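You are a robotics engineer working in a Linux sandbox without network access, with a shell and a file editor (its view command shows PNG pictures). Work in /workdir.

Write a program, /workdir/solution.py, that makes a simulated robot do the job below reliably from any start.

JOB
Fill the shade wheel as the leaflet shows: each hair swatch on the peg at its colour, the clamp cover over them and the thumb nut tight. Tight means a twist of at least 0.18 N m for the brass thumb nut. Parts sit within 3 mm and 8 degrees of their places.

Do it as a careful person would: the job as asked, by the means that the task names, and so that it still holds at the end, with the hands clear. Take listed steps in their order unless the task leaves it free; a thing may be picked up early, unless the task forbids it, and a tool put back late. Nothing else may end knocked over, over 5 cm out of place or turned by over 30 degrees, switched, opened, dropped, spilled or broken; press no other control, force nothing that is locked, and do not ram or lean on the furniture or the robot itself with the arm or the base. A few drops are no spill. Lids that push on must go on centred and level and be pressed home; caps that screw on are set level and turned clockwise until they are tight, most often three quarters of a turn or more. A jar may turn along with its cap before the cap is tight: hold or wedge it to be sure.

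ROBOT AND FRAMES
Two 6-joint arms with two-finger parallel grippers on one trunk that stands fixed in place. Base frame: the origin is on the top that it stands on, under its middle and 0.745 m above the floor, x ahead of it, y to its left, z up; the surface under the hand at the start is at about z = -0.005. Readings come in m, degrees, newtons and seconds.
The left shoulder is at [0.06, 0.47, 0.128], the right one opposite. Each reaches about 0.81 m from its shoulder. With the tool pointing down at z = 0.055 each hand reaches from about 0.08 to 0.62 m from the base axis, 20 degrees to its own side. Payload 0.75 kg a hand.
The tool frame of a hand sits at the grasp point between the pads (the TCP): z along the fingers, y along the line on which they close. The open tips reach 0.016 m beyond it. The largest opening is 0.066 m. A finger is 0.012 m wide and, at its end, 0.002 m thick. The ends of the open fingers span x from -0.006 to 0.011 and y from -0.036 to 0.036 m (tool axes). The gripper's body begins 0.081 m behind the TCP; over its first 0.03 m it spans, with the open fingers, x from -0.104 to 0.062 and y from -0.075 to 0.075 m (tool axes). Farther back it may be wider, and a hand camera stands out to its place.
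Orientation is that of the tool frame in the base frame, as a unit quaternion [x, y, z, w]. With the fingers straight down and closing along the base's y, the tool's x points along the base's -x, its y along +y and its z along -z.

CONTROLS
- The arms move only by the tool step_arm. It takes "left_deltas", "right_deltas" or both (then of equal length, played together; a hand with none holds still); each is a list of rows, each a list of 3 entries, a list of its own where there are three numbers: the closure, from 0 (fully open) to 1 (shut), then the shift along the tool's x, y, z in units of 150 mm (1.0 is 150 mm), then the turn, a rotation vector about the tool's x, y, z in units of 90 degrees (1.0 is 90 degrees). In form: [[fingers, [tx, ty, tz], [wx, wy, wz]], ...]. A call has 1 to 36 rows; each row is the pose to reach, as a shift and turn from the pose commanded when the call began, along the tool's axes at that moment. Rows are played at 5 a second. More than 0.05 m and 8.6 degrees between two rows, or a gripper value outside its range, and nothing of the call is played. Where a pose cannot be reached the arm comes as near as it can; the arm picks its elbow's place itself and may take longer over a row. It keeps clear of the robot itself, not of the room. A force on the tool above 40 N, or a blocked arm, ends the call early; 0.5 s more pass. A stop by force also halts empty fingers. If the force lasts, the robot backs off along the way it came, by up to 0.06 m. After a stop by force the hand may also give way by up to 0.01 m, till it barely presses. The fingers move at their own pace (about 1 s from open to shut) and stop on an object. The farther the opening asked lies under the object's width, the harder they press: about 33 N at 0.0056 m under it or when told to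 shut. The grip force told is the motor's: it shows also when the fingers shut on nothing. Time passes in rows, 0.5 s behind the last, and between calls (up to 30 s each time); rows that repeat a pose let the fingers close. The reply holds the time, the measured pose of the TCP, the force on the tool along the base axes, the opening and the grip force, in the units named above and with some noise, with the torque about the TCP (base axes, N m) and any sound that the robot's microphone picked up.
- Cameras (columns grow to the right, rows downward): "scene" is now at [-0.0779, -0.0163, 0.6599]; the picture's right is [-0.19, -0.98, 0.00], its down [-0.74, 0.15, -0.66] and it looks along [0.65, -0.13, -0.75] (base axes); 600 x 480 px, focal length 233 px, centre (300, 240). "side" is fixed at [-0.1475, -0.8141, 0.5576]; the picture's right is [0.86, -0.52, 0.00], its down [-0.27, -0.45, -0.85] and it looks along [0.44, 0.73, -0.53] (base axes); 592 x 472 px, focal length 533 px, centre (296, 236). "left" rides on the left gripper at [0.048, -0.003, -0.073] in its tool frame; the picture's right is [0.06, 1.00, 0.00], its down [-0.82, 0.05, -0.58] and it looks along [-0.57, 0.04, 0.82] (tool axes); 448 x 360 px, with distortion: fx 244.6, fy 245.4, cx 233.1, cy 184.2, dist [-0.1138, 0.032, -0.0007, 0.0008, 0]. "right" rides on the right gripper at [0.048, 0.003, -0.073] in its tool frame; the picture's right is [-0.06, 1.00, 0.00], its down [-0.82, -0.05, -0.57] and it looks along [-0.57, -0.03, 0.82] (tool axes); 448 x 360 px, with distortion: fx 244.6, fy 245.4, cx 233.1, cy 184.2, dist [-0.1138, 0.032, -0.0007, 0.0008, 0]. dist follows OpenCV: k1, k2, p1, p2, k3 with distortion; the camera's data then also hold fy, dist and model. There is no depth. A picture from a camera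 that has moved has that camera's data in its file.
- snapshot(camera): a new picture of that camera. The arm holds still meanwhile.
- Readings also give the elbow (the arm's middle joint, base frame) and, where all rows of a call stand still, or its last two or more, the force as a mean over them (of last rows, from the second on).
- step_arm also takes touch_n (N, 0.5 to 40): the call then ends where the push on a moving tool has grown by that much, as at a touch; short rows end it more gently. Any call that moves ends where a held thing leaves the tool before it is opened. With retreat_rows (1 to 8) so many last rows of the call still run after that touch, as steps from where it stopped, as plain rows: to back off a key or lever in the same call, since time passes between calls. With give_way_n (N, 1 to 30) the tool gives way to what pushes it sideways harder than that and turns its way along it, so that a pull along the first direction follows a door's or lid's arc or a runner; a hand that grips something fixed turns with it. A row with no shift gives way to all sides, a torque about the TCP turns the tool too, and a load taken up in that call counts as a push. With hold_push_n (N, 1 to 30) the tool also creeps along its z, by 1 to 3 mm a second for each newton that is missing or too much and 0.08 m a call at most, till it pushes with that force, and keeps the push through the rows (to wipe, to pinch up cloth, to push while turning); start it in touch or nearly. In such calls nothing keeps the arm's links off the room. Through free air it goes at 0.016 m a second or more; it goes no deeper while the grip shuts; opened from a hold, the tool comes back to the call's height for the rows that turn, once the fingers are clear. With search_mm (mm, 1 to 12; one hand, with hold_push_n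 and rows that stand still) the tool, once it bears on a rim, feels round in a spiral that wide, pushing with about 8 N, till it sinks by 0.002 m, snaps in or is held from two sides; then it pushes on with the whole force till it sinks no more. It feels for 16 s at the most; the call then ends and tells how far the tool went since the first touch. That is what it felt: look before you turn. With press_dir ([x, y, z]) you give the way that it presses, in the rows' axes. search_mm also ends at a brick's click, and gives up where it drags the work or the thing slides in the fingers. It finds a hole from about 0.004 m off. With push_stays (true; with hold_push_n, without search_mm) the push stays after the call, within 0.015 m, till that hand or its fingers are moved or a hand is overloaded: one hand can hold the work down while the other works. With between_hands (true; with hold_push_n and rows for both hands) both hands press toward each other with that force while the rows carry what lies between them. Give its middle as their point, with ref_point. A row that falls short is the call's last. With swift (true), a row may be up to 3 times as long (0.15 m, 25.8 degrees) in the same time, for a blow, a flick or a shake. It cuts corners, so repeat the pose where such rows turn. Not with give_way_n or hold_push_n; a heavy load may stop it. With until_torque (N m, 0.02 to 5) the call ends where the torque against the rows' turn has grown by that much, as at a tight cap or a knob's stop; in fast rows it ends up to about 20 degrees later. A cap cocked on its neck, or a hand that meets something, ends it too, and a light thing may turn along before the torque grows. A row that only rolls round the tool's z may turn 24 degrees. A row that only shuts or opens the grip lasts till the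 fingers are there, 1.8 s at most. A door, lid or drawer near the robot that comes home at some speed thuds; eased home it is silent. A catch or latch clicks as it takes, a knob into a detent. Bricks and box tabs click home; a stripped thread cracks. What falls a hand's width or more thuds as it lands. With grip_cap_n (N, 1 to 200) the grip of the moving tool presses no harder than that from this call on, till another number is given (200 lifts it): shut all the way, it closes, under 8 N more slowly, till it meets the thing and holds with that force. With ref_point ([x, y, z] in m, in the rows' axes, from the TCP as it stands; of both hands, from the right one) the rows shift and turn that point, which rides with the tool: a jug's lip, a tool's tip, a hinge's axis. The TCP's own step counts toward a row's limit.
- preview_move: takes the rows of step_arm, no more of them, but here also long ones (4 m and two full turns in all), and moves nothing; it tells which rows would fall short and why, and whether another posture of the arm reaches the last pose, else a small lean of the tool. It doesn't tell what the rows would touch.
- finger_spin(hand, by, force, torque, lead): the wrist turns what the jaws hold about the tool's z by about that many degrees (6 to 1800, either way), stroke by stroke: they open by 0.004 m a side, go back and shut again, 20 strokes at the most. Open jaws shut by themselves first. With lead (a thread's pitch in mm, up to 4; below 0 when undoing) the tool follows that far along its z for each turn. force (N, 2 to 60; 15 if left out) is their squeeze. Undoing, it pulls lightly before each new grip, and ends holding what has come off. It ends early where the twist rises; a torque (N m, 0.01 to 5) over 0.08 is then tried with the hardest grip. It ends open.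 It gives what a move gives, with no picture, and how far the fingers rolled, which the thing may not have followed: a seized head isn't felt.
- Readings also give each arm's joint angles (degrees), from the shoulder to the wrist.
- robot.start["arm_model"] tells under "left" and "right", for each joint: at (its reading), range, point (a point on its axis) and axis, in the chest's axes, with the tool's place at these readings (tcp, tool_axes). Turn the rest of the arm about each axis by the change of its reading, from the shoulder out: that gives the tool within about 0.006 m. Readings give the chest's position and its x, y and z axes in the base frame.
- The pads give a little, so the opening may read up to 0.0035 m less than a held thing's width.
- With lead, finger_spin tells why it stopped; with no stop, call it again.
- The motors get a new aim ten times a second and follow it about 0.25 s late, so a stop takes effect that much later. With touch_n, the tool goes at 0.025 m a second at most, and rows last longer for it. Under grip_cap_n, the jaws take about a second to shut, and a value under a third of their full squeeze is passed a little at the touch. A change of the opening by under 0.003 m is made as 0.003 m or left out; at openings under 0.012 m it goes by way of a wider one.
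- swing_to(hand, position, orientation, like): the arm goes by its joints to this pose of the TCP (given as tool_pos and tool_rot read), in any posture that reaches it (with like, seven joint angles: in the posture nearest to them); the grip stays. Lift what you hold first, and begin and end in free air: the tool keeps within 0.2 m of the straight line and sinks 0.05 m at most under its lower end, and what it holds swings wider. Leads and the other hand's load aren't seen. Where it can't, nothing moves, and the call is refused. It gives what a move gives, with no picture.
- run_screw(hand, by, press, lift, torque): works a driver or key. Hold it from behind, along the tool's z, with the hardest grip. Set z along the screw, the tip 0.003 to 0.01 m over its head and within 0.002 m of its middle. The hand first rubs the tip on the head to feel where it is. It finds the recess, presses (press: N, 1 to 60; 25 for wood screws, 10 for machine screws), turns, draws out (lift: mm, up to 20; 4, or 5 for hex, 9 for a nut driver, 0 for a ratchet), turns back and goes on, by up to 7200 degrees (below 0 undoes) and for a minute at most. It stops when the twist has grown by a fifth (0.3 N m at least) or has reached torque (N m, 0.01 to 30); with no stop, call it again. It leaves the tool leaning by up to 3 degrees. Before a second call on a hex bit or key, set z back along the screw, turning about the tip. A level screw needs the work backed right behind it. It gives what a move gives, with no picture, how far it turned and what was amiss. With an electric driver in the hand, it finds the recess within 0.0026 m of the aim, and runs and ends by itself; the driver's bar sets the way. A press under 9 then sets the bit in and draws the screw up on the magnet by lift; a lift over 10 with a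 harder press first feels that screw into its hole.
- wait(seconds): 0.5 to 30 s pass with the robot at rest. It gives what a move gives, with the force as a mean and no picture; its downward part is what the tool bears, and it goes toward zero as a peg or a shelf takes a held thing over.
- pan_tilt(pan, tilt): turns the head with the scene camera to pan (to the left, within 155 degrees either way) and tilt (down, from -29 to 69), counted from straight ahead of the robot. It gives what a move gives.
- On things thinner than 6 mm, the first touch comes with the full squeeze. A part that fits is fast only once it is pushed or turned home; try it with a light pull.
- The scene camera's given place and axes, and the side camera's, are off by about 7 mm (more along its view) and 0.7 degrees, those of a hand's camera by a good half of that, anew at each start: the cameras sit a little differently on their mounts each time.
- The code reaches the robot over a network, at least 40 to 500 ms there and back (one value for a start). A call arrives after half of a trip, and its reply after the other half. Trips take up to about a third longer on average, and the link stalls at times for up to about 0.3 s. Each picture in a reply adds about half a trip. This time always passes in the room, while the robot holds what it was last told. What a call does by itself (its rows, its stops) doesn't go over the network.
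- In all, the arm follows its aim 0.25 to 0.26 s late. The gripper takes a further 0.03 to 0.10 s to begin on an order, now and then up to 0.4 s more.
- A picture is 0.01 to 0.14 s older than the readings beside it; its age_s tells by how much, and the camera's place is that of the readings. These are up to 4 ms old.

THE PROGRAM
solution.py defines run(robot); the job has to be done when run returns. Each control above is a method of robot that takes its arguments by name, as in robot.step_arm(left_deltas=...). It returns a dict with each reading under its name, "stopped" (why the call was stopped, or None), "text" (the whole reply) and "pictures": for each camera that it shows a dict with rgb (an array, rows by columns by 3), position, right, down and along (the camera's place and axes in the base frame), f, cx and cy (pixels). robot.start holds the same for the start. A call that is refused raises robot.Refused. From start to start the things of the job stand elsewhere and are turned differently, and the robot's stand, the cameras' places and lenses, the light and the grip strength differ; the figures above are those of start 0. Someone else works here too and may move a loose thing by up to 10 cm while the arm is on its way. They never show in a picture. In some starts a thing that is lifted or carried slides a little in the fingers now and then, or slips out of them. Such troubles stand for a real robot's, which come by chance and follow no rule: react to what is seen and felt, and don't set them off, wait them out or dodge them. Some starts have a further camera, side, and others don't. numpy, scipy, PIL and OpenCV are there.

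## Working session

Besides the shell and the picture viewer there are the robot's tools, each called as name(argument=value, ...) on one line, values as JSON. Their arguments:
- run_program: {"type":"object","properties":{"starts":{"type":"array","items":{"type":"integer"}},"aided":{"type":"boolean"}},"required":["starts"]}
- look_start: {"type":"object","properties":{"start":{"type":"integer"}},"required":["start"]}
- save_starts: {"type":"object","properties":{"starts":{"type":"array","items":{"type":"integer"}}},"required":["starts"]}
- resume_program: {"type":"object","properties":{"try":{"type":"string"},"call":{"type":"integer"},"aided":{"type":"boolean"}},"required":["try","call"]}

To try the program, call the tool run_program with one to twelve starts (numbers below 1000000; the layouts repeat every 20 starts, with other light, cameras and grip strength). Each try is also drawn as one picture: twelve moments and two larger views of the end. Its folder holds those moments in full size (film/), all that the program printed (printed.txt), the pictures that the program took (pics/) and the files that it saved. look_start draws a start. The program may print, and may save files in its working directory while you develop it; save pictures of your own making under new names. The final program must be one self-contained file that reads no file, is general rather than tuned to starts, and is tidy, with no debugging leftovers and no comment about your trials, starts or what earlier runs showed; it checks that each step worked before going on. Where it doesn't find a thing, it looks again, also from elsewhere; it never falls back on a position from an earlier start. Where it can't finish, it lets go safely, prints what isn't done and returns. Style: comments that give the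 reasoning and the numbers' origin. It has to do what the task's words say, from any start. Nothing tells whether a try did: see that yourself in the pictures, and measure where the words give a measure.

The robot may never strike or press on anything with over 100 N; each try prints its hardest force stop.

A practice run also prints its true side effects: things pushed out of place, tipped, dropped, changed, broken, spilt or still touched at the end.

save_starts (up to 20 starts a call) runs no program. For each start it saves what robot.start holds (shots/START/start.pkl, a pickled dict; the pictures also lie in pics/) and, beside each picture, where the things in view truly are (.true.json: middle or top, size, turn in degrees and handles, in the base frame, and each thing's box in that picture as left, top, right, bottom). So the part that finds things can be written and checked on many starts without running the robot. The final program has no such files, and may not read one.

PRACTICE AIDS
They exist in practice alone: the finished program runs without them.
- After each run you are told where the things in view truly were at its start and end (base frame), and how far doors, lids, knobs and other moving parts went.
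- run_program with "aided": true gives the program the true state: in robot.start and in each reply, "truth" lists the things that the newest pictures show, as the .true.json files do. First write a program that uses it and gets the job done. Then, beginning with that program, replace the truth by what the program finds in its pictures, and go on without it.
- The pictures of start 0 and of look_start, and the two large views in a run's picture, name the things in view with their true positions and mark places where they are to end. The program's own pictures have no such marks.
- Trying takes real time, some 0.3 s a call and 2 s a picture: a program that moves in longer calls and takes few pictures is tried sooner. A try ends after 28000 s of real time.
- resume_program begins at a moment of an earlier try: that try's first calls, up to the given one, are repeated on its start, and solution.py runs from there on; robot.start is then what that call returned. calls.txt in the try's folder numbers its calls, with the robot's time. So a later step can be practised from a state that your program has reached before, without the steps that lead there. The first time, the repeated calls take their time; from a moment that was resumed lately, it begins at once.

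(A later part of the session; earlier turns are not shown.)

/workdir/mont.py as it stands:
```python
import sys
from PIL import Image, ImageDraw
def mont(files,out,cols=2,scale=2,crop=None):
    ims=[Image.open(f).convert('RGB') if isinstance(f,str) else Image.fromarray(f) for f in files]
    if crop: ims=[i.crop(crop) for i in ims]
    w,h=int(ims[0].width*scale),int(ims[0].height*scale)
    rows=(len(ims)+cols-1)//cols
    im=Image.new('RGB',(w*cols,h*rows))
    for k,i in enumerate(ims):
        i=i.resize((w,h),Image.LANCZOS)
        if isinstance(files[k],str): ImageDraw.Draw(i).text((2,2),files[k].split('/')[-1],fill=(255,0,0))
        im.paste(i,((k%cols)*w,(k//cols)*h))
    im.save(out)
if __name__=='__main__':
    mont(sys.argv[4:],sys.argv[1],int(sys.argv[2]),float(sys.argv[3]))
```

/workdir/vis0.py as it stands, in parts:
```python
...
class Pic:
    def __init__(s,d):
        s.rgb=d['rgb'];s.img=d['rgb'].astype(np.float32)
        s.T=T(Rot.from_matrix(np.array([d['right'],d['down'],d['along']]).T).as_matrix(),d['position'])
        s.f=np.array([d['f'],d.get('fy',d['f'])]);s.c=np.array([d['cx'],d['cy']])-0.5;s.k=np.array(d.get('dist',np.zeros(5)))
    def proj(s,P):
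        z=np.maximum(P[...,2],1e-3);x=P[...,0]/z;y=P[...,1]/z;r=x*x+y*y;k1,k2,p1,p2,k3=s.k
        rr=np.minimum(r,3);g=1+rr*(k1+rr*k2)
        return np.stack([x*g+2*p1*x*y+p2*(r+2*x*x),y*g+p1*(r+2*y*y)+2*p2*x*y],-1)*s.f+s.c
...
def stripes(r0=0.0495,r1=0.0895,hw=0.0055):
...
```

View /workdir/v/a.png

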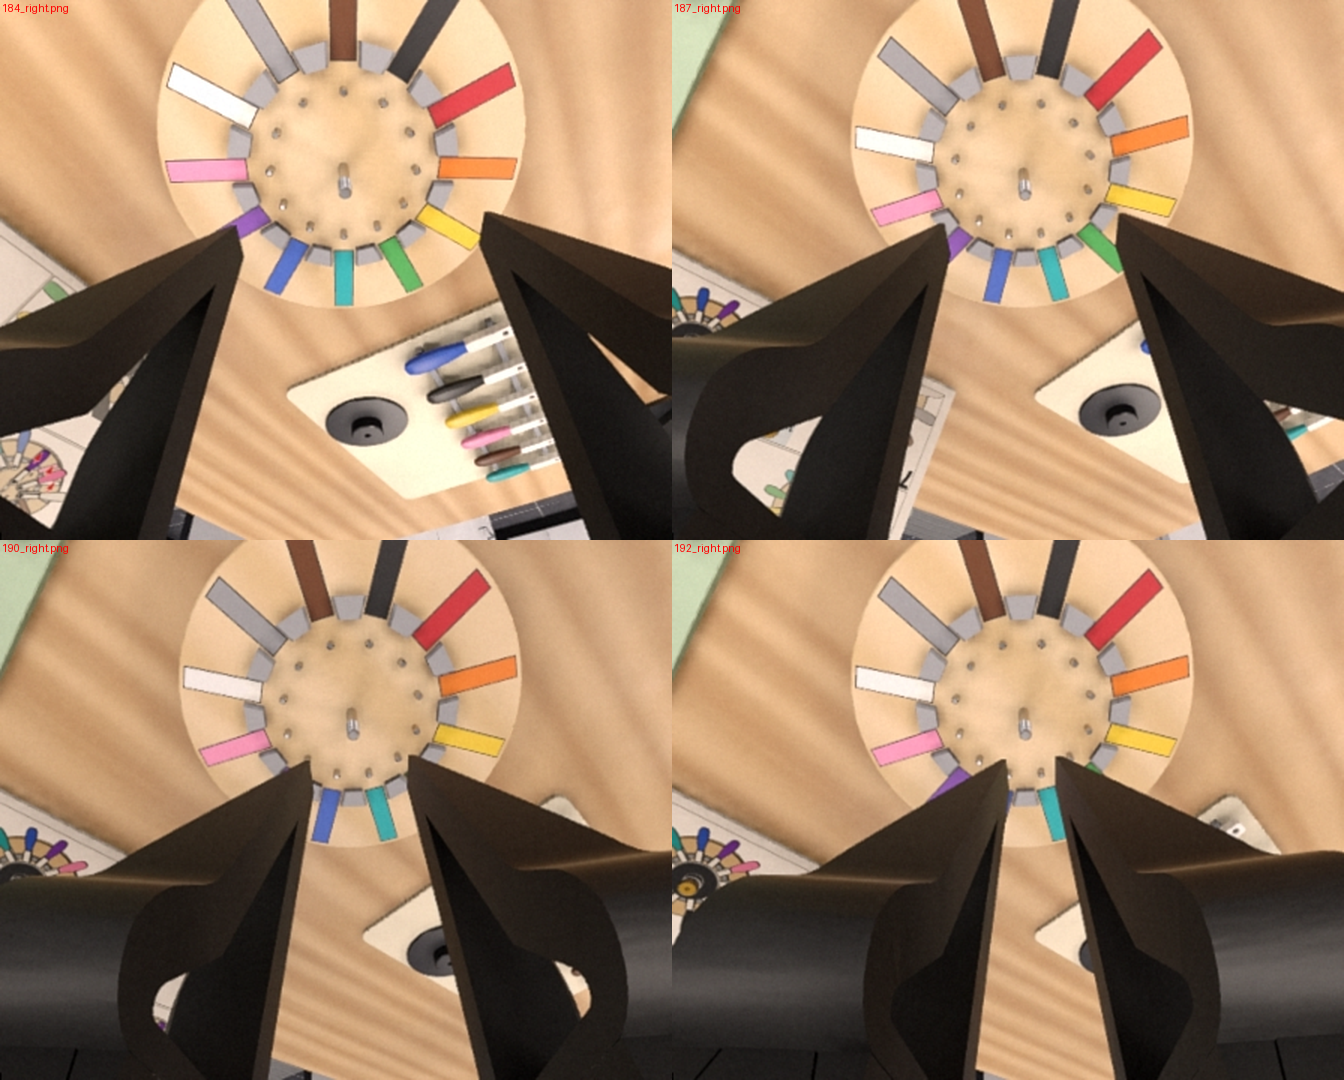

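```bash
cd /workdir && mkdir -p src && cat > src/a_geometry.py <<'EOF'
"""Fill the shade wheel: twelve swatches on their pegs, the clamp cover, the thumb nut.

The arms are soft and their readings are centimetres off, while a hole forgives less than 2 mm.
So everything rests on the hand cameras:

1. Each arm calibrates its joint offsets and its camera mount on the wheel's printed stripes.
2. A part is located by fitting its outline to the edges in the pictures: where it lies, in the
   fingers and on the wheel.
3. It is lowered in small corrected steps, let go, and looked at again; if it isn't seated it is
   taken up anew. A part that one arm can't both take and place is handed over on the table.

Lengths are in mm and angles in radians; a pose is a 4 x 4 matrix.
"""
import itertools

import cv2
import numpy as np
from numpy.linalg import inv, norm
from scipy.optimize import least_squares
from scipy.spatial.transform import Rotation
from scipy.special import ndtr

# ---------------------------------------------------------------------------------- geometry

DEG = np.pi / 180
X, Y, Z = np.eye(3)


def pose(vector):
    """The pose for a shift followed by a rotation vector (six numbers)."""
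    matrix = np.eye(4)
    matrix[:3, :3] = cv2.Rodrigues(np.array(vector[3:], float))[0]
    matrix[:3, 3] = vector[:3]
    return matrix


def vector_of(matrix):
    return np.r_[matrix[:3, 3], Rotation.from_matrix(matrix[:3, :3]).as_rotvec()]


def shift(x=0.0, y=0.0, z=0.0):
    matrix = np.eye(4)
    matrix[:3, 3] = x, y, z
    return matrix


def turn(axis, angle):
    """The turn about axis "x", "y" or "z"; a stack of turns for an array of angles."""
    i, j = {"x": (1, 2), "y": (2, 0), "z": (0, 1)}[axis]
    matrix = np.zeros(np.shape(angle) + (4, 4)) + np.eye(4)
    matrix[..., i, i] = matrix[..., j, j] = np.cos(angle)
    matrix[..., j, i] = np.sin(angle)
    matrix[..., i, j] = -np.sin(angle)
    return matrix


def moved(matrix, points):
    return np.asarray(points, float) @ matrix[:3, :3].T + matrix[:3, 3]


def unit(vectors):
    return vectors / (norm(vectors, axis=-1, keepdims=True) + 1e-12)


def heading(matrix):
    return np.arctan2(matrix[..., 1, 0], matrix[..., 0, 0])


def levelled(matrix):
    return shift(*matrix[:3, 3]) @ turn("z", heading(matrix))


EOF
cat > m1.py <<'EOF'
exec(open('src/a_geometry.py').read())
import pickle, vis0
from mont import mont
np.set_printoptions(precision=2,suppress=True,linewidth=200)
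L=pickle.load(open('runs/004_start0/log.pkl','rb'))
S=[e for e in L if e[0]=='snap'][-9:-4]
Xn=np.array([[-60.38,-816.60,-574.04,48060],[998.18,-49.42,-34.69,3240],[-0.04,-575.09,818.09,-72740],[0,0,0,1000]])/1000
M=Xn.copy();M[:3,:3]=pose([0,0,0,0.22*DEG,-0.32*DEG,0.95*DEG])[:3,:3]@Xn[:3,:3];M[:3,3]+=[3.79,-1.84,2.29]
ops=[66,46.2,26.4,13.2,0]
pics=[vis0.Pic(e[2]['pictures']['right']) for e in S]
# hand clicked (1.5x) left finger, right finger: D, A', A, B, C
def tri(obs):
    f=lambda x:np.ravel([pics[i].proj(moved(inv(M),[x[0],s*(x[1]+ops[i]/2),x[2]])/1000)-np.array(uv)/1.5 for i,s,uv in obs])
    r=least_squares(f,[10,0,0]);return r.x
V=np.array([tri([(2,-1,(122,873-540)),(2,1,(632,848-540)),(3,-1,(820-672,873-540)),(3,1,(1254-672,851-540))]),
tri([(0,-1,(231,227)),(0,1,(492,212)),(3,-1,(999-672,221)),(3,1,(1062-672,217))]),
tri([(0,-1,(237,226)),(0,1,(486,212)),(3,-1,(1005-672,220)),(3,1,(1056-672,217))]),
tri([(0,-1,(243,257)),(0,1,(480,244)),(2,-1,(313,254)),(2,1,(409,248))]),[-10,0,-50]])
print(V)
for it in range(5):
    ob=[]
    for i,p in enumerate(pics[:4]):
        g=p.img.mean(2)
        for s in(-1,1):
            for a,ts in((0,np.linspace(0.25,0.93,10)),(2,np.linspace(0.25,0.8,4)),(3,np.linspace(0.08,0.85,14)),(1,[0.5])):
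                for t in ts:
                    def P(t): 
                        x=V[a]+t*(V[a+1]-V[a]);return p.proj(moved(inv(M),[x[0],s*(x[1]+ops[i]/2),x[2]])/1000)
                    uv=P(t);d=unit(P(t+0.01)-uv);n=np.array([d[1],-d[0]])
                    o=np.arange(-1,1.001,0.02)*(25 if it==0 and a==3 else 4);pr=p.at(uv+o[:,None]*n,g);gr=np.maximum(np.diff(pr)*-s,0)**2
                    if gr.sum()>1: ob.append((i,s,a,t,uv+n*(gr@(o[1:]+o[:-1])/2/gr.sum()),n))
    def f(x):
        W=V+x[:15].reshape(5,3);Mi=inv(pose([0,x[16],0,0,0,x[15]])@M@pose(np.r_[0,0,0,M[0,:3]*x[17]]));r=[]
        for i,s,a,t,uv,n in ob:
            y=W[a]+t*(W[a+1]-W[a]);r.append((pics[i].proj(moved(Mi,[y[0],s*(y[1]+ops[i]/2),y[2]])/1000)-uv)@n)
        return np.r_[r,x[:15]*0.03]
    r=least_squares(f,np.zeros(18),loss='soft_l1',f_scale=0.2);x=r.x;V=V+x[:15].reshape(5,3);M=pose([0,x[16],0,0,0,x[15]])@M@pose(np.r_[0,0,0,M[0,:3]*x[17]])
    print(np.median(abs(r.fun)),x[15]/DEG,x[16],x[17]/DEG)
print(V);print(M[:3,3]-Xn[:3,3],Rotation.from_matrix(M[:3,:3]@Xn[:3,:3].T).as_rotvec()/DEG)
print(tri([(4,-1,(180*.75,447*.75)),(4,1,(785*.75,420*.75)),(3,-1,(745-672,877-540)),(3,1,(1335-672,851-540))]))
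EOF
python3 m1.py
```

```text
[[ 10.29  30.95 -25.87]
 [  8.21   1.72  16.32]
 [  8.2    0.16  16.61]
 [ -1.38   0.14  16.08]
 [-10.     0.   -50.  ]]
0.19905395481143293 -0.6530120917315285 0.4383686358981957 0.2792051372538718
0.13039157648588437 -0.08545117502205486 -0.1991731825264673 -0.11475323318227848
0.1312079121521134 -0.03894427624642882 -0.04263815424903118 -0.024751044804737957
0.11491658900088599 -0.016929957975579467 -0.014010537159429673 -0.005649911682938599
0.11815254758348749 -0.00020644137709637002 0.0028649386814234112 0.0016760986458927297
[[ 11.01   8.17   3.15]
 [  9.41   1.77  14.22]
 [  9.46  -0.27  15.88]
 [ -0.92  -0.31  15.95]
 [-22.29   5.76 -42.38]]
[ 3.81 -2.37  2.29] [ 0.35 -0.33  0.16]
[ 30.42  19.99 -47.89]
```

```bash
cd /workdir && sed -i 's/return np.r_\[r,x\[:15\]\*0.03\]/return np.r_[r,x[:15]*0.03,x[2]*10,(W[1,2]-W[2,2])*10,(W[1,0]-W[2,0])*10]/' m1.py && cat >> m1.py <<'EOF'
ims=[]
for i,p in enumerate(pics[:4]):
    im=cv2.resize(p.rgb,None,fx=4,fy=4,interpolation=cv2.INTER_CUBIC)
    for s in(-1,1):
        for a in range(4):
            for t in np.linspace(0,1,20):
                y=V[a]+t*(V[a+1]-V[a]);uv=p.proj(moved(inv(M),[y[0],s*(y[1]+ops[i]/2),y[2]])/1000)
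                cv2.circle(im,tuple(np.round((uv+.5)*4-.5).astype(int)),2,(0,255,0),-1)
    ims.append(im)
mont(ims,'v/a.png',2,0.5,(0,400,1792,1440))
EOF
python3 m1.py | tail -8
```

```text
0.11332142859310428 -0.005902099697868846 -0.011979621857906972 -0.007923235452131772
[[ 17.11  20.51 -25.87]
 [  8.92   1.2   16.08]
 [  8.92  -0.24  16.08]
 [ -0.88  -0.31  15.88]
 [-27.36   7.2  -56.18]]
[ 3.81 -2.35  2.29] [ 0.35 -0.32  0.18]
[ 30.4   20.01 -47.87]
```

View /workdir/v/a.png

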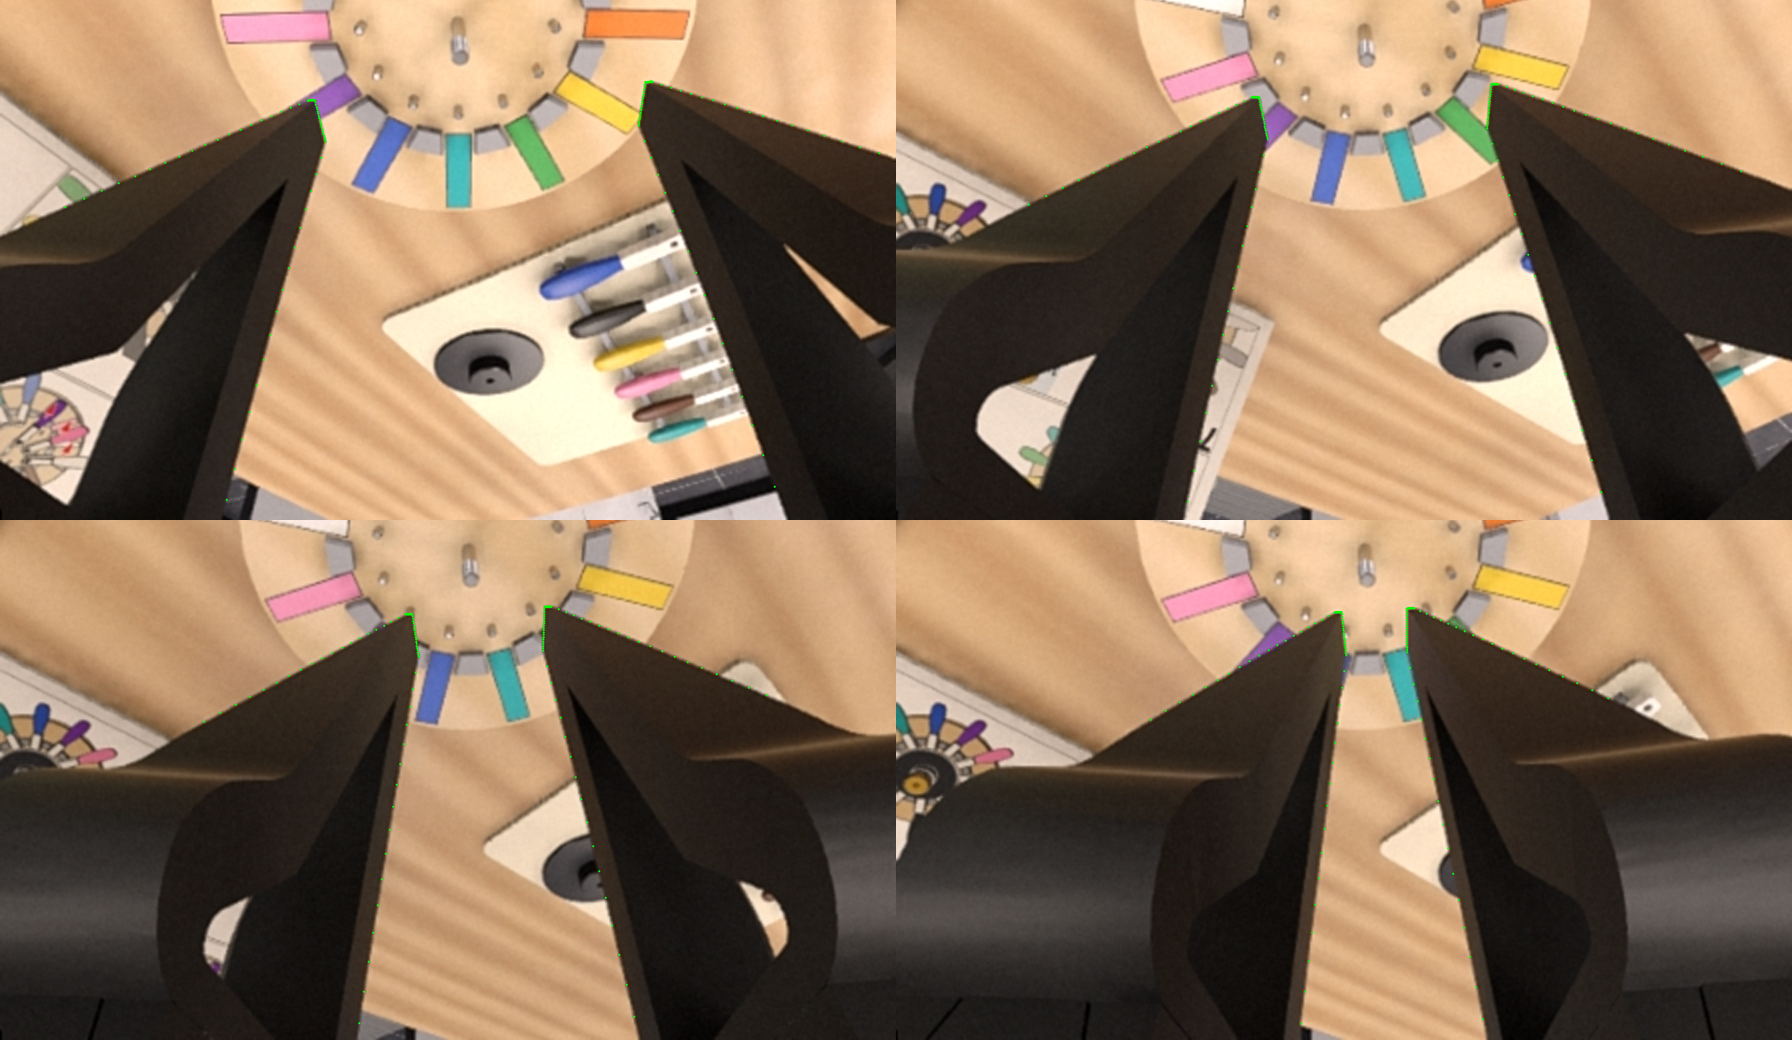

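```bash
cd /workdir && cat > src/b_shapes.py <<'EOF'
# ------------------------------------------------------------------------------ the things' shapes
# Sizes were triangulated from close pictures of the hand cameras.

class Shape:
    """What a camera sees of a thing: short edge elements, and convex solids that hide others.

    An element has a point, a tangent (anticlockwise round the thing, seen from above) and:
    wall    how far above (+) or below (-) it the other edge of an upright face runs
    radius  how far a rounded side stands out from the point
    ink     the width of a dark line printed along it
    level   the top of the solid it belongs to; only higher solids can hide it
    play    how far from there it may truly lie
    """
    TRAITS = dict(wall=0.0, radius=0.0, ink=0.0, level=0.0, play=0.1)

    def __init__(self):
        self.elements = np.zeros((0, 6 + len(self.TRAITS)))
        self.solids = []

    def add(self, points, tangents, **traits):
        values = [np.broadcast_to(traits.get(name, usual), len(points))
                  for name, usual in self.TRAITS.items()]
        tangents = np.broadcast_to(unit(tangents), np.shape(points))
        self.elements = np.vstack([self.elements, np.column_stack([points, tangents, *values])])

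    def line(self, start, end, count, **traits):
        self.add(np.linspace(start, end, count), np.subtract(end, start), **traits)

    def ring(self, size, height, count, **traits):
        points = circle(size, height, count)
        self.add(points, np.cross(Z, points), **traits)

    def prism(self, corners, foot, top):
        self.solids.append(np.array([[x, y, z] for x, y, *_ in corners for z in (foot, top)]))

    def include(self, other, place, play=0.0):
        elements = other.elements.copy()
        elements[:, :3] = moved(place, elements[:, :3])
        elements[:, 3:6] = elements[:, 3:6] @ place[:3, :3].T
        elements[:, -2:] += place[2, 3], play
        self.elements = np.vstack([self.elements, elements])
        self.solids += [moved(place, solid) for solid in other.solids]


def circle(radius, height, count):
    angles = (np.arange(count) + 0.5) * 2 * np.pi / count
    return np.c_[radius * np.cos(angles), radius * np.sin(angles), np.full(count, height)]


P = dict(s0=48.3, s1=88.5, sw=5.4, rim=91.0, b0=46.0, b1=56.0, bh=4.7, bw=7.7, stud=2.5,
         t0=-7.0, t1=33.0, tw=6.0, hole=2.5, hz=7.0, h0=4.5, h1=6.5, h2=8.5, h3=10, h4=8.5, h5=5,
         hr=2.0, he=87.0, hm=4.0, cr=43, ct=4, br=15, bt=16, ch=3, nr=15.5, nh=3)
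DISC_HEIGHT = 43.0      # of the wheel's face above the table
STUD_HEIGHT = 35.0      # above the wheel's face, like the pegs'
PEG_HEIGHT = 7.0
PEG_CIRCLE = 36.0
SLOTS = turn("z", -30 * DEG * np.arange(12))    # clockwise from red, in the leaflet's order
# The stripes' colours in neutral light. Each hand camera learns its own values on the wheel.
COLOURS = dict(red=(205, 50, 55), orange=(240, 130, 50), yellow=(240, 205, 60),
               green=(75, 165, 80), teal=(50, 175, 180), blue=(70, 100, 205),
               purple=(135, 70, 175), pink=(240, 140, 185), white=(245, 245, 245),
               grey=(150, 150, 158), brown=(105, 62, 48), black=(45, 45, 48))
WOOD = (230, 195, 150)


def wheel_shape():
    """The empty wheel: origin in the middle of its face, x along the red stripe."""
    sector, block, wheel = Shape(), Shape(), Shape()
    for side in (1, -1):
        sector.line((60, P['sw'] * side, 0), (85, P['sw'] * side, 0), 4, ink=0.5)
        sector.line((48, P['bw'] * side, P['bh']), (53, P['bw'] * side, P['bh']), 2, level=4.7, play=0.3)
        wheel.add(np.outer([8, 12, 16, 24, 28, 32], Z), side * Z, radius=P['stud'], level=STUD_HEIGHT, play=0.2)
    for radius in (P['s0'], P['s1']):
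        sector.line((radius, -2.7, 0), (radius, 2.7, 0), 3, ink=0.5)
    block.line((P['b0'], 2, P['bh']), (P['b0'], -2, P['bh']), 2, wall=-4.7, level=4.7, play=0.2)
    block.line((P['b1'], -4, P['bh']), (P['b1'], 4, P['bh']), 3, wall=-4.7, level=4.7, play=0.2)
    block.prism([(46, -5), (46, 5), (56, -7.5), (56, 7.5)], 0, 4.7)
    sector.include(block, turn("z", 15 * DEG))
    for slot in SLOTS:
        wheel.include(sector, slot)
    wheel.ring(P['rim'], -1, 60, wall=-5, radius=1, play=0.5)
    wheel.prism(circle(3, 0, 6), 0, STUD_HEIGHT)
    return wheel


def swatch_shape():
    """A swatch: origin at the foot of its hole, x along the hair."""
    swatch = Shape()
    t0, t1, tw = P['t0'], P['t1'], P['tw']
    for height, wall in ((8, -8), (0, 8)):
        swatch.line((-3, -tw, height), (30, -tw, height), 9, wall=wall, level=8)
        swatch.line((30, tw, height), (-3, tw, height), 9, wall=wall, level=8)
        swatch.line((t0, 3, height), (t0, -3, height), 4, wall=wall, level=8)
    swatch.line((t1, -3, 8), (t1, 3, 8), 4, level=8, play=0.3)
    swatch.ring(P['hole'], P['hz'], 12, level=8)
    # The hair's outline at half height, drawn in by the 2 mm to which its side is rounded.
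    side = np.c_[[36, 47, 58, 69, 78, 85], np.array([P['h%d' % i] for i in range(6)]) - P['hr'], np.full(6, P['hm'])]
    for chain in (side * (1, -1, 1), side[::-1]):
        for a, b in zip(chain, chain[1:]):
            swatch.line(0.75 * a + 0.25 * b, 0.25 * a + 0.75 * b, 2, radius=P['hr'], level=8, play=0.3)
    swatch.line((P['he'] - P['hr'], -2, P['hm']), (P['he'] - P['hr'], 2, P['hm']), 3, radius=P['hr'], level=8, play=0.3)
    swatch.prism([(-7, -6), (-7, 6), (33, -6), (33, 6)], 0, 8)
    swatch.prism([(33, -4.5), (33, 4.5), (69, -10), (69, 10), (87, -5), (87, 5)], 1, 7)
    return swatch


def cover_shape():
    """The clamp cover, a disc with a boss: origin at the foot of its hole."""
    cover = Shape()
    cover.ring(P['cr'] - 1.5, P['ct'] / 2, 48, radius=1.5, level=4, play=0.2)
    cover.ring(P['br'], P['bt'], 24, wall=-12, level=16, play=0.2)
    cover.ring(P['ch'], P['bt'], 12, level=16)
    cover.prism(circle(43, 0, 24), 0, 4)
    cover.prism(circle(15, 0, 12), 4, 16)
    return cover


def nut_shape():
    """The thumb nut: origin at the foot of its hole."""
    nut = Shape()
    nut.ring(P['nr'], 15, 32, wall=-14, level=16, play=0.4)
    nut.ring(P['nr'], 1, 32, wall=14, level=16, play=0.4)
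    nut.ring(P['nh'], 16, 12, level=16)
    nut.prism(circle(16, 0, 12), 0, 16)
    return nut


# A finger's outline as its camera sees it, in the tool frame with the gripper shut: from the
# knuckle to the tip, along the tip's edge, and back up the inner side.
FINGER = np.array([(30.4, 20.0, -47.9), (17.1, 20.5, -25.9), (8.9, 1.2, 16.1), (8.9, -0.25, 16.1),
                   (-0.9, -0.3, 15.9), (-27.4, 7.2, -56.2)])


def finger_outlines(opening):
    return [(FINGER + opening / 2 * Y) * (1, side, 1) for side in (1, -1)]


def fingers_shape(opening):
    fingers = Shape()
    for corners in finger_outlines(opening):
        for first, begin, end, count in ((1, 0.3, 0.93, 8), (3, 0.25, 0.8, 4), (4, 0.08, 0.7, 10)):
            side = corners[first + 1] - corners[first]
            fingers.line(corners[first] + begin * side, corners[first] + end * side, count)
    return fingers


EOF
cat > src/c_vision.py <<'EOF'
# ------------------------------------------------------------------------------------ seeing

class Picture:
    """One picture with its lens. `camera` is the camera's pose; `hidden` marks covered pixels."""

    def __init__(self, data):
        self.rgb = data["rgb"].astype(np.float32)
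        self.camera = shift(*1000 * np.asarray(data["position"]))
        axes = np.transpose([data["right"], data["down"], data["along"]])
        self.camera[:3, :3] = Rotation.from_matrix(axes).as_matrix()
        self.focal = np.array([data["f"], data.get("fy", data["f"])])
        self.centre = np.array([data["cx"], data["cy"]]) - 0.5      # counted from pixel middles
        self.lens = np.asarray(data.get("dist", np.zeros(5)))
        self.hidden = np.zeros(self.rgb.shape[:2], np.uint8)
        self.joints = None      # of the arm that carries the camera

    def project(self, points):
        """Pixels of points given in the camera's frame."""
        depth = np.maximum(points[..., 2], 1.0)
        x, y = points[..., 0] / depth, points[..., 1] / depth
        k1, k2, p1, p2, _ = self.lens
        r2 = np.minimum(x * x + y * y, 3.0)     # the polynomial holds only near the picture
        gain = 1 + r2 * (k1 + r2 * k2) + 2 * np.clip(p1 * y + p2 * x, -0.1, 0.1)
        return np.stack([x * gain + p2 * r2, y * gain + p1 * r2], -1) * self.focal + self.centre

    def pixels(self, points):
        """Pixels of points given in the base frame."""
        return self.project(moved(inv(self.camera), points))

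    def shows(self, pixels):
        inside = np.all((pixels > 3) & (pixels < np.array(self.hidden.shape[::-1]) - 4), axis=-1)
        return inside & (sample(self.hidden, pixels) == 0)

    def hide(self, polygon):
        """Mark a polygon, and the 4 px beside it that an edge search would run into."""
        polygon = np.clip(polygon, -5000, 5000).round().astype(np.int32)
        cv2.fillPoly(self.hidden, [polygon], 255)
        cv2.polylines(self.hidden, [polygon], True, 255, 8)

    def hull(self, points):
        return cv2.convexHull(np.clip(self.project(points), -5000, 5000).round().astype(np.int32))


def sample(image, pixels):
    """The image's values at an array of pixels, interpolated."""
    flat = pixels.reshape(-1, 2).astype(np.float32)
    rows = np.pad(flat, ((0, 512 - len(flat) % 512), (0, 0))).reshape(-1, 512, 2)
    values = cv2.remap(image, rows, None, cv2.INTER_LINEAR, borderMode=cv2.BORDER_REPLICATE)
    values = values.reshape((-1,) + image.shape[2:])[:len(flat)]
    return values.reshape(pixels.shape[:-1] + image.shape[2:])


def visible_edges(picture, shape, view):
    """The elements that show when the shape has the pose `view` in the camera's frame.

    Gives their pixels, their normals in the picture, how many pixels each moves along its normal
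    for a change of the pose, and their ink and play in pixels.
    """
    points, tangents = shape.elements[:, :3], shape.elements[:, 3:6]
    wall, radius, ink, level, play = shape.elements[:, 6:].T
    outward = unit(np.cross(points - inv(view)[:3, 3], tangents))
    points = points + radius[:, None] * outward
    pixels, ahead, aside = picture.project(
        moved(view, [points, points + 0.1 * tangents, points + 0.1 * outward]))
    normals = unit((ahead - pixels)[:, ::-1] * (-1, 1))
    scale = np.sum((aside - pixels) * normals, 1) / 0.1
    tops = np.zeros(picture.hidden.shape, np.float32)
    for solid in sorted(shape.solids, key=lambda corners: corners[:, 2].max()):
        cv2.fillConvexPoly(tops, picture.hull(moved(view, solid)), float(solid[:, 2].max()))
    covered = sample(cv2.dilate(tops, np.ones((5, 5))), pixels) > level + 2
    # A wall's foot shows only from its own side, and two edges under 3 px apart blur into one.
    other = scale * wall * outward[:, 2]
    distinct = np.where(wall > 0, other < -3, (other < 0.7) | (other > 3))
    keep = picture.shows(pixels) & distinct & ~covered
    slopes = scale[:, None] * np.c_[outward, np.cross(points, outward)]
    ink = ink * scale * norm(outward[:, :2], axis=1)
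    return pixels[keep], normals[keep], slopes[keep], ink[keep], (play * scale)[keep]


def edge_profiles(picture, pixels, normals, ink, reach):
    """How much the picture looks like an edge (0 to 1) at each half pixel along the normals."""
    steps = np.arange(-2 * reach - 6, 2 * reach + 7) / 2
    track = pixels[:, None] + normals[:, None] * steps[:, None]
    along = (normals[:, ::-1] * (-1, 1))[:, None]
    colours = sample(picture.rgb, np.array([track - along, track, track + along])).mean(0)
    # Model of a 6 px window: two flat colours, blurred by 0.75 px, with ink (grey 45) between.
    windows = np.lib.stride_tricks.sliding_window_view(colours - 45.0, 13, axis=1)
    x = np.arange(-6, 7) / 2
    sides = np.stack([ndtr((sign * x - ink[:, None] / 2) / 0.75) for sign in (1, -1)], 2)
    flat = np.sum(windows.sum(3) ** 2, 2) / 13
    explained = np.sum((windows @ np.linalg.qr(sides)[0][:, None]) ** 2, (2, 3)) - flat
    # The added 1500 halves the score of a step of 12 grey levels, which is about the wood's grain.
    return np.maximum(explained, 0) / (np.sum(windows ** 2, (2, 3)) - flat + 1500)


class Fit:
    """The pose near `guess` at which a shape's edges lie on those of the pictures.

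    `spread` is how far the guess may be off, along and about its own axes; `in_hand` fits in the
    tool's frame, given the camera's mount. `support` is the share of the visible elements that
    found an edge, `count` their number, and `information` the inverse covariance of the pose.
    """

    def __init__(self, shape, pictures, guess, spread, mount=None):
        self.shape, self.pose, self.spread = shape, guess, np.asarray(spread, float)
        self.views = [(picture, inv(picture.camera if mount is None else mount))
                      for picture in pictures]
        self.support, self.count, self.information = 0.0, 0, np.zeros((6, 6))
        slopes = self.measure(1)[0]
        if len(slopes) < 12:
            return
        reach = 2.5 * np.percentile(norm(slopes * self.spread, axis=1), 90)
        self.search(int(np.clip(reach, 4, 40)))
        for reach in (4, 2, 2):
            self.refine(guess, reach)

    def measure(self, reach):
        found = []
        for picture, to_camera in self.views:
            pixels, normals, slopes, ink, play = visible_edges(
                picture, self.shape, to_camera @ self.pose)
            found.append((slopes, edge_profiles(picture, pixels, normals, ink, reach), play))
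        return [np.concatenate(column) for column in zip(*found)]

    def search(self, reach):
        """Try random poses, ever closer round the best, on ever sharper profiles."""
        slopes, profiles, _ = self.measure(reach)
        random, best = np.random.default_rng(0), np.zeros((1, 6))
        for width in (1.0, 0.5, 0.3, 0.15, 0.08):
            tries = best[random.integers(len(best), size=1000)]
            tries = np.vstack([best, tries + width * random.normal(size=(1000, 6))])
            slack = 1 + 2 * int(width * reach / 4 + 1)
            blurred = cv2.blur(cv2.dilate(profiles ** 3, np.ones((1, slack))), (slack, 1))
            columns = np.rint(2 * (tries * self.spread) @ slopes.T).astype(int) + 2 * reach
            scores = blurred[np.arange(len(slopes)), np.clip(columns, 0, 4 * reach)].mean(1)
            best = tries[np.argsort(0.004 * np.sum(tries ** 2, 1) - scores)[:12]]
        self.pose = self.pose @ pose(best[0] * self.spread)

    def refine(self, guess, reach):
        """Least squares on the nearest edges, with little weight for those that don't agree."""
        slopes, profiles, play = self.measure(reach)
        steps = np.arange(-2 * reach, 2 * reach + 1) / 2
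        column = np.argmax((profiles * (1 - 0.3 * (steps / reach) ** 2))[:, 1:-1], 1) + 1
        before, peak, after = (profiles[np.arange(len(column)), column + i] for i in (-1, 0, 1))
        between = 0.5 * (before - after) / np.minimum(before - 2 * peak + after, -1e-9)
        offsets = steps[column] + np.clip(between, -1, 1) / 2
        real = (peak > 0.35) & (abs(between) < 1.5)
        noise = np.hypot(0.4, play)     # px; generous, as neighbouring elements err together
        prior, drift, step = np.diag(self.spread ** -2), vector_of(inv(guess) @ self.pose), np.zeros(6)
        for _ in range(8):
            misses = (offsets - slopes @ step) / noise
            weights = real / noise ** 2 / (1 + (misses / (0.7 * reach)) ** 2) ** 2
            self.information = (slopes.T * weights) @ slopes
            step = np.linalg.solve(self.information + prior,
                                   (slopes.T * weights) @ offsets - prior @ drift)
        self.pose = self.pose @ pose(step)
        self.count = int(np.sum(real & (abs(misses) < 1.6)))
        self.support = self.count / max(len(real), 12)


EOF
cat > m2.py <<'EOF'
import glob
for f in sorted(glob.glob('src/[abc]_*.py')): exec(open(f).read())
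import pickle,time
np.set_printoptions(precision=2,suppress=True,linewidth=200)
for h in('left','right'):
  o=[]
  for n in range(20):
    s=pickle.load(open(f'shots/{n}/start.pkl','rb'))
    T=shift(*1000*np.array(s[h+'_tool_pos']));T[:3,:3]=Rotation.from_quat(s[h+'_tool_rot']).as_matrix()
    p=Picture(s['pictures'][h]);M=inv(T)@p.camera;o.append(np.r_[vector_of(M)/[1,1,1,DEG,DEG,DEG],p.focal,p.centre])
    t=time.time();F=Fit(fingers_shape(66),[p],np.eye(4),[3,3,3,.5*DEG,.5*DEG,.5*DEG],M)
    if n<8:print(h,n,vector_of(F.pose)/[1,1,1,DEG,DEG,DEG],F.support,F.count,time.time()-t)
  print(np.mean(o,0),np.std(o,0))
EOF
python3 m2.py
```

```text
left 0 [-0.3   1.37  3.91 -0.07 -0.04  0.  ] 1.0 44 0.012837409973144531
left 1 [ 0.77  2.89  3.16  0.21 -0.18 -0.26] 0.9772727272727273 43 0.011446714401245117
left 2 [ 1.53 -3.22 -3.08  0.35  0.04  0.17] 1.0 44 0.010905265808105469
left 3 [-1.59 -0.23  1.57  0.05  0.07  0.3 ] 1.0 44 0.01094508171081543
left 4 [ 1.34 -5.3   3.87 -0.08  0.64  0.31] 1.0 44 0.010811567306518555
left 5 [-0.75 -1.37 -1.93  0.23  0.06 -0.11] 1.0 44 0.010665178298950195
left 6 [-1.77  0.12 -1.83  0.22  0.24  0.37] 0.9772727272727273 43 0.01098322868347168
left 7 [-2.03 -1.24  3.26  0.09  0.3   0.17] 0.9772727272727273 43 0.010394811630249023
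[ 47.83  -2.63 -72.4  -28.09 -26.45  83.65 244.6  245.4  232.6  183.7 ] [0.15 0.14 0.13 0.07 0.06 0.06 0.   0.   0.   0.  ]
right 0 [-3.51  2.82 -2.02 -0.25  0.21 -0.21] 0.9772727272727273 43 0.009511709213256836
right 1 [-1.02  0.65 -2.95 -0.29 -0.02 -0.15] 1.0 44 0.009779691696166992
right 2 [-1.57 -2.17  1.71 -0.14 -0.   -0.24] 1.0 44 0.01047825813293457
right 3 [-0.61  1.46  0.56 -0.02  0.24 -0.16] 0.9772727272727273 43 0.009900093078613281
right 4 [ 2.37  0.67 -0.67 -0.34  0.08 -0.1 ] 0.9772727272727273 43 0.010099411010742188
right 5 [-5.32 -1.02  4.78 -0.3   0.43 -0.14] 1.0 44 0.010263681411743164
right 6 [ 2.44  1.   -2.24 -0.07  0.27 -0.31] 0.9772727272727273 43 0.009963512420654297
right 7 [-1.77  0.6  -1.53 -0.33 -0.16 -0.55] 1.0 44 0.009838342666625977
[ 48.1    3.21 -72.66 -26.86 -28.51  90.23 244.6  245.4  232.6  183.7 ] [0.54 0.14 0.32 0.07 0.06 0.05 0.   0.   0.   0.  ]
```

```bash
cd /workdir && cat >> m2.py <<'EOF'
print(np.array(o)[:,:3].T)
import json
for s in range(20):
    T={}
    for f in glob.glob(f'shots/{s}/pics/*.true.json'):
        for t in json.load(open(f))['things']: T[t['name']]=t
    print(s,[(T[n]['centre'],T[n]['yaw']) for n in('shade wheel stand','shade wheel leaflet') if n in T], [n for n in T if 'swatch' not in n and n not in ('shade wheel stand','shade wheel leaflet','clamp cover','brass thumb nut')])
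EOF
python3 m2.py | tail -23; python3 mont.py v/a.png 3 1 shots/{1,2,5,7,9,12}/pics/000_scene.png
```

```text
[[ 47.88  48.14  47.88  47.87  47.74  47.73  47.98  47.88  50.37  48.32  48.08  48.08  47.88  47.93  47.98  47.94  48.12  48.13  47.94  48.23]
 [  3.17   3.43   3.17   3.22   3.27   3.22   3.3    3.17   3.3    3.2    2.87   3.17   3.3    2.98   3.12   2.93   3.42   3.25   3.38   3.26]
 [-72.75 -72.78 -72.75 -72.56 -72.55 -72.96 -72.92 -72.77 -71.35 -72.72 -72.76 -72.85 -72.62 -72.76 -72.86 -72.65 -72.67 -72.73 -72.67 -72.43]]
0 [([0.273, -0.068, 0.034], 86.0)] ['cream parts board']
1 [([0.352, -0.015, 0.035], 104.0)] ['cream parts board']
2 [([0.261, -0.065, 0.037], 67.0), ([0.572, -0.171, 0.131], -93.0)] []
3 [([0.309, -0.118, 0.031], -176.0)] ['cream parts board']
4 [([0.292, -0.049, 0.039], 165.0)] ['cream parts board']
5 [([0.353, -0.014, 0.036], -8.0)] ['cream parts board']
6 [([0.26, 0.042, 0.035], -82.0)] ['cream parts board']
7 [([0.347, -0.013, 0.034], 23.0)] ['cream parts board']
8 [([0.317, -0.013, 0.038], -176.0)] ['cream parts board']
9 [([0.301, 0.055, 0.03], 107.0)] ['green parts board']
10 [([0.315, 0.013, 0.03], -12.0), ([0.573, -0.008, 0.124], -91.0)] []
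11 [([0.36, -0.078, 0.038], -89.0)] ['cream parts board']
12 [([0.323, 0.03, 0.034], -105.0)] ['cream parts board']
13 [([0.299, -0.014, 0.039], 78.0)] ['cream parts board']
14 [([0.265, -0.026, 0.031], -79.0)] ['cream parts board']
15 [([0.279, -0.04, 0.033], 26.0)] ['cream parts board']
16 [([0.256, -0.028, 0.036], -116.0), ([0.523, -0.16, 0.13], -92.0)] []
17 [([0.305, 0.016, 0.038], -88.0)] ['green parts board']
18 [([0.272, -0.044, 0.039], 178.0)] ['cream parts board']
19 [([0.34, -0.025, 0.035], -14.0)] ['cream parts board']
```

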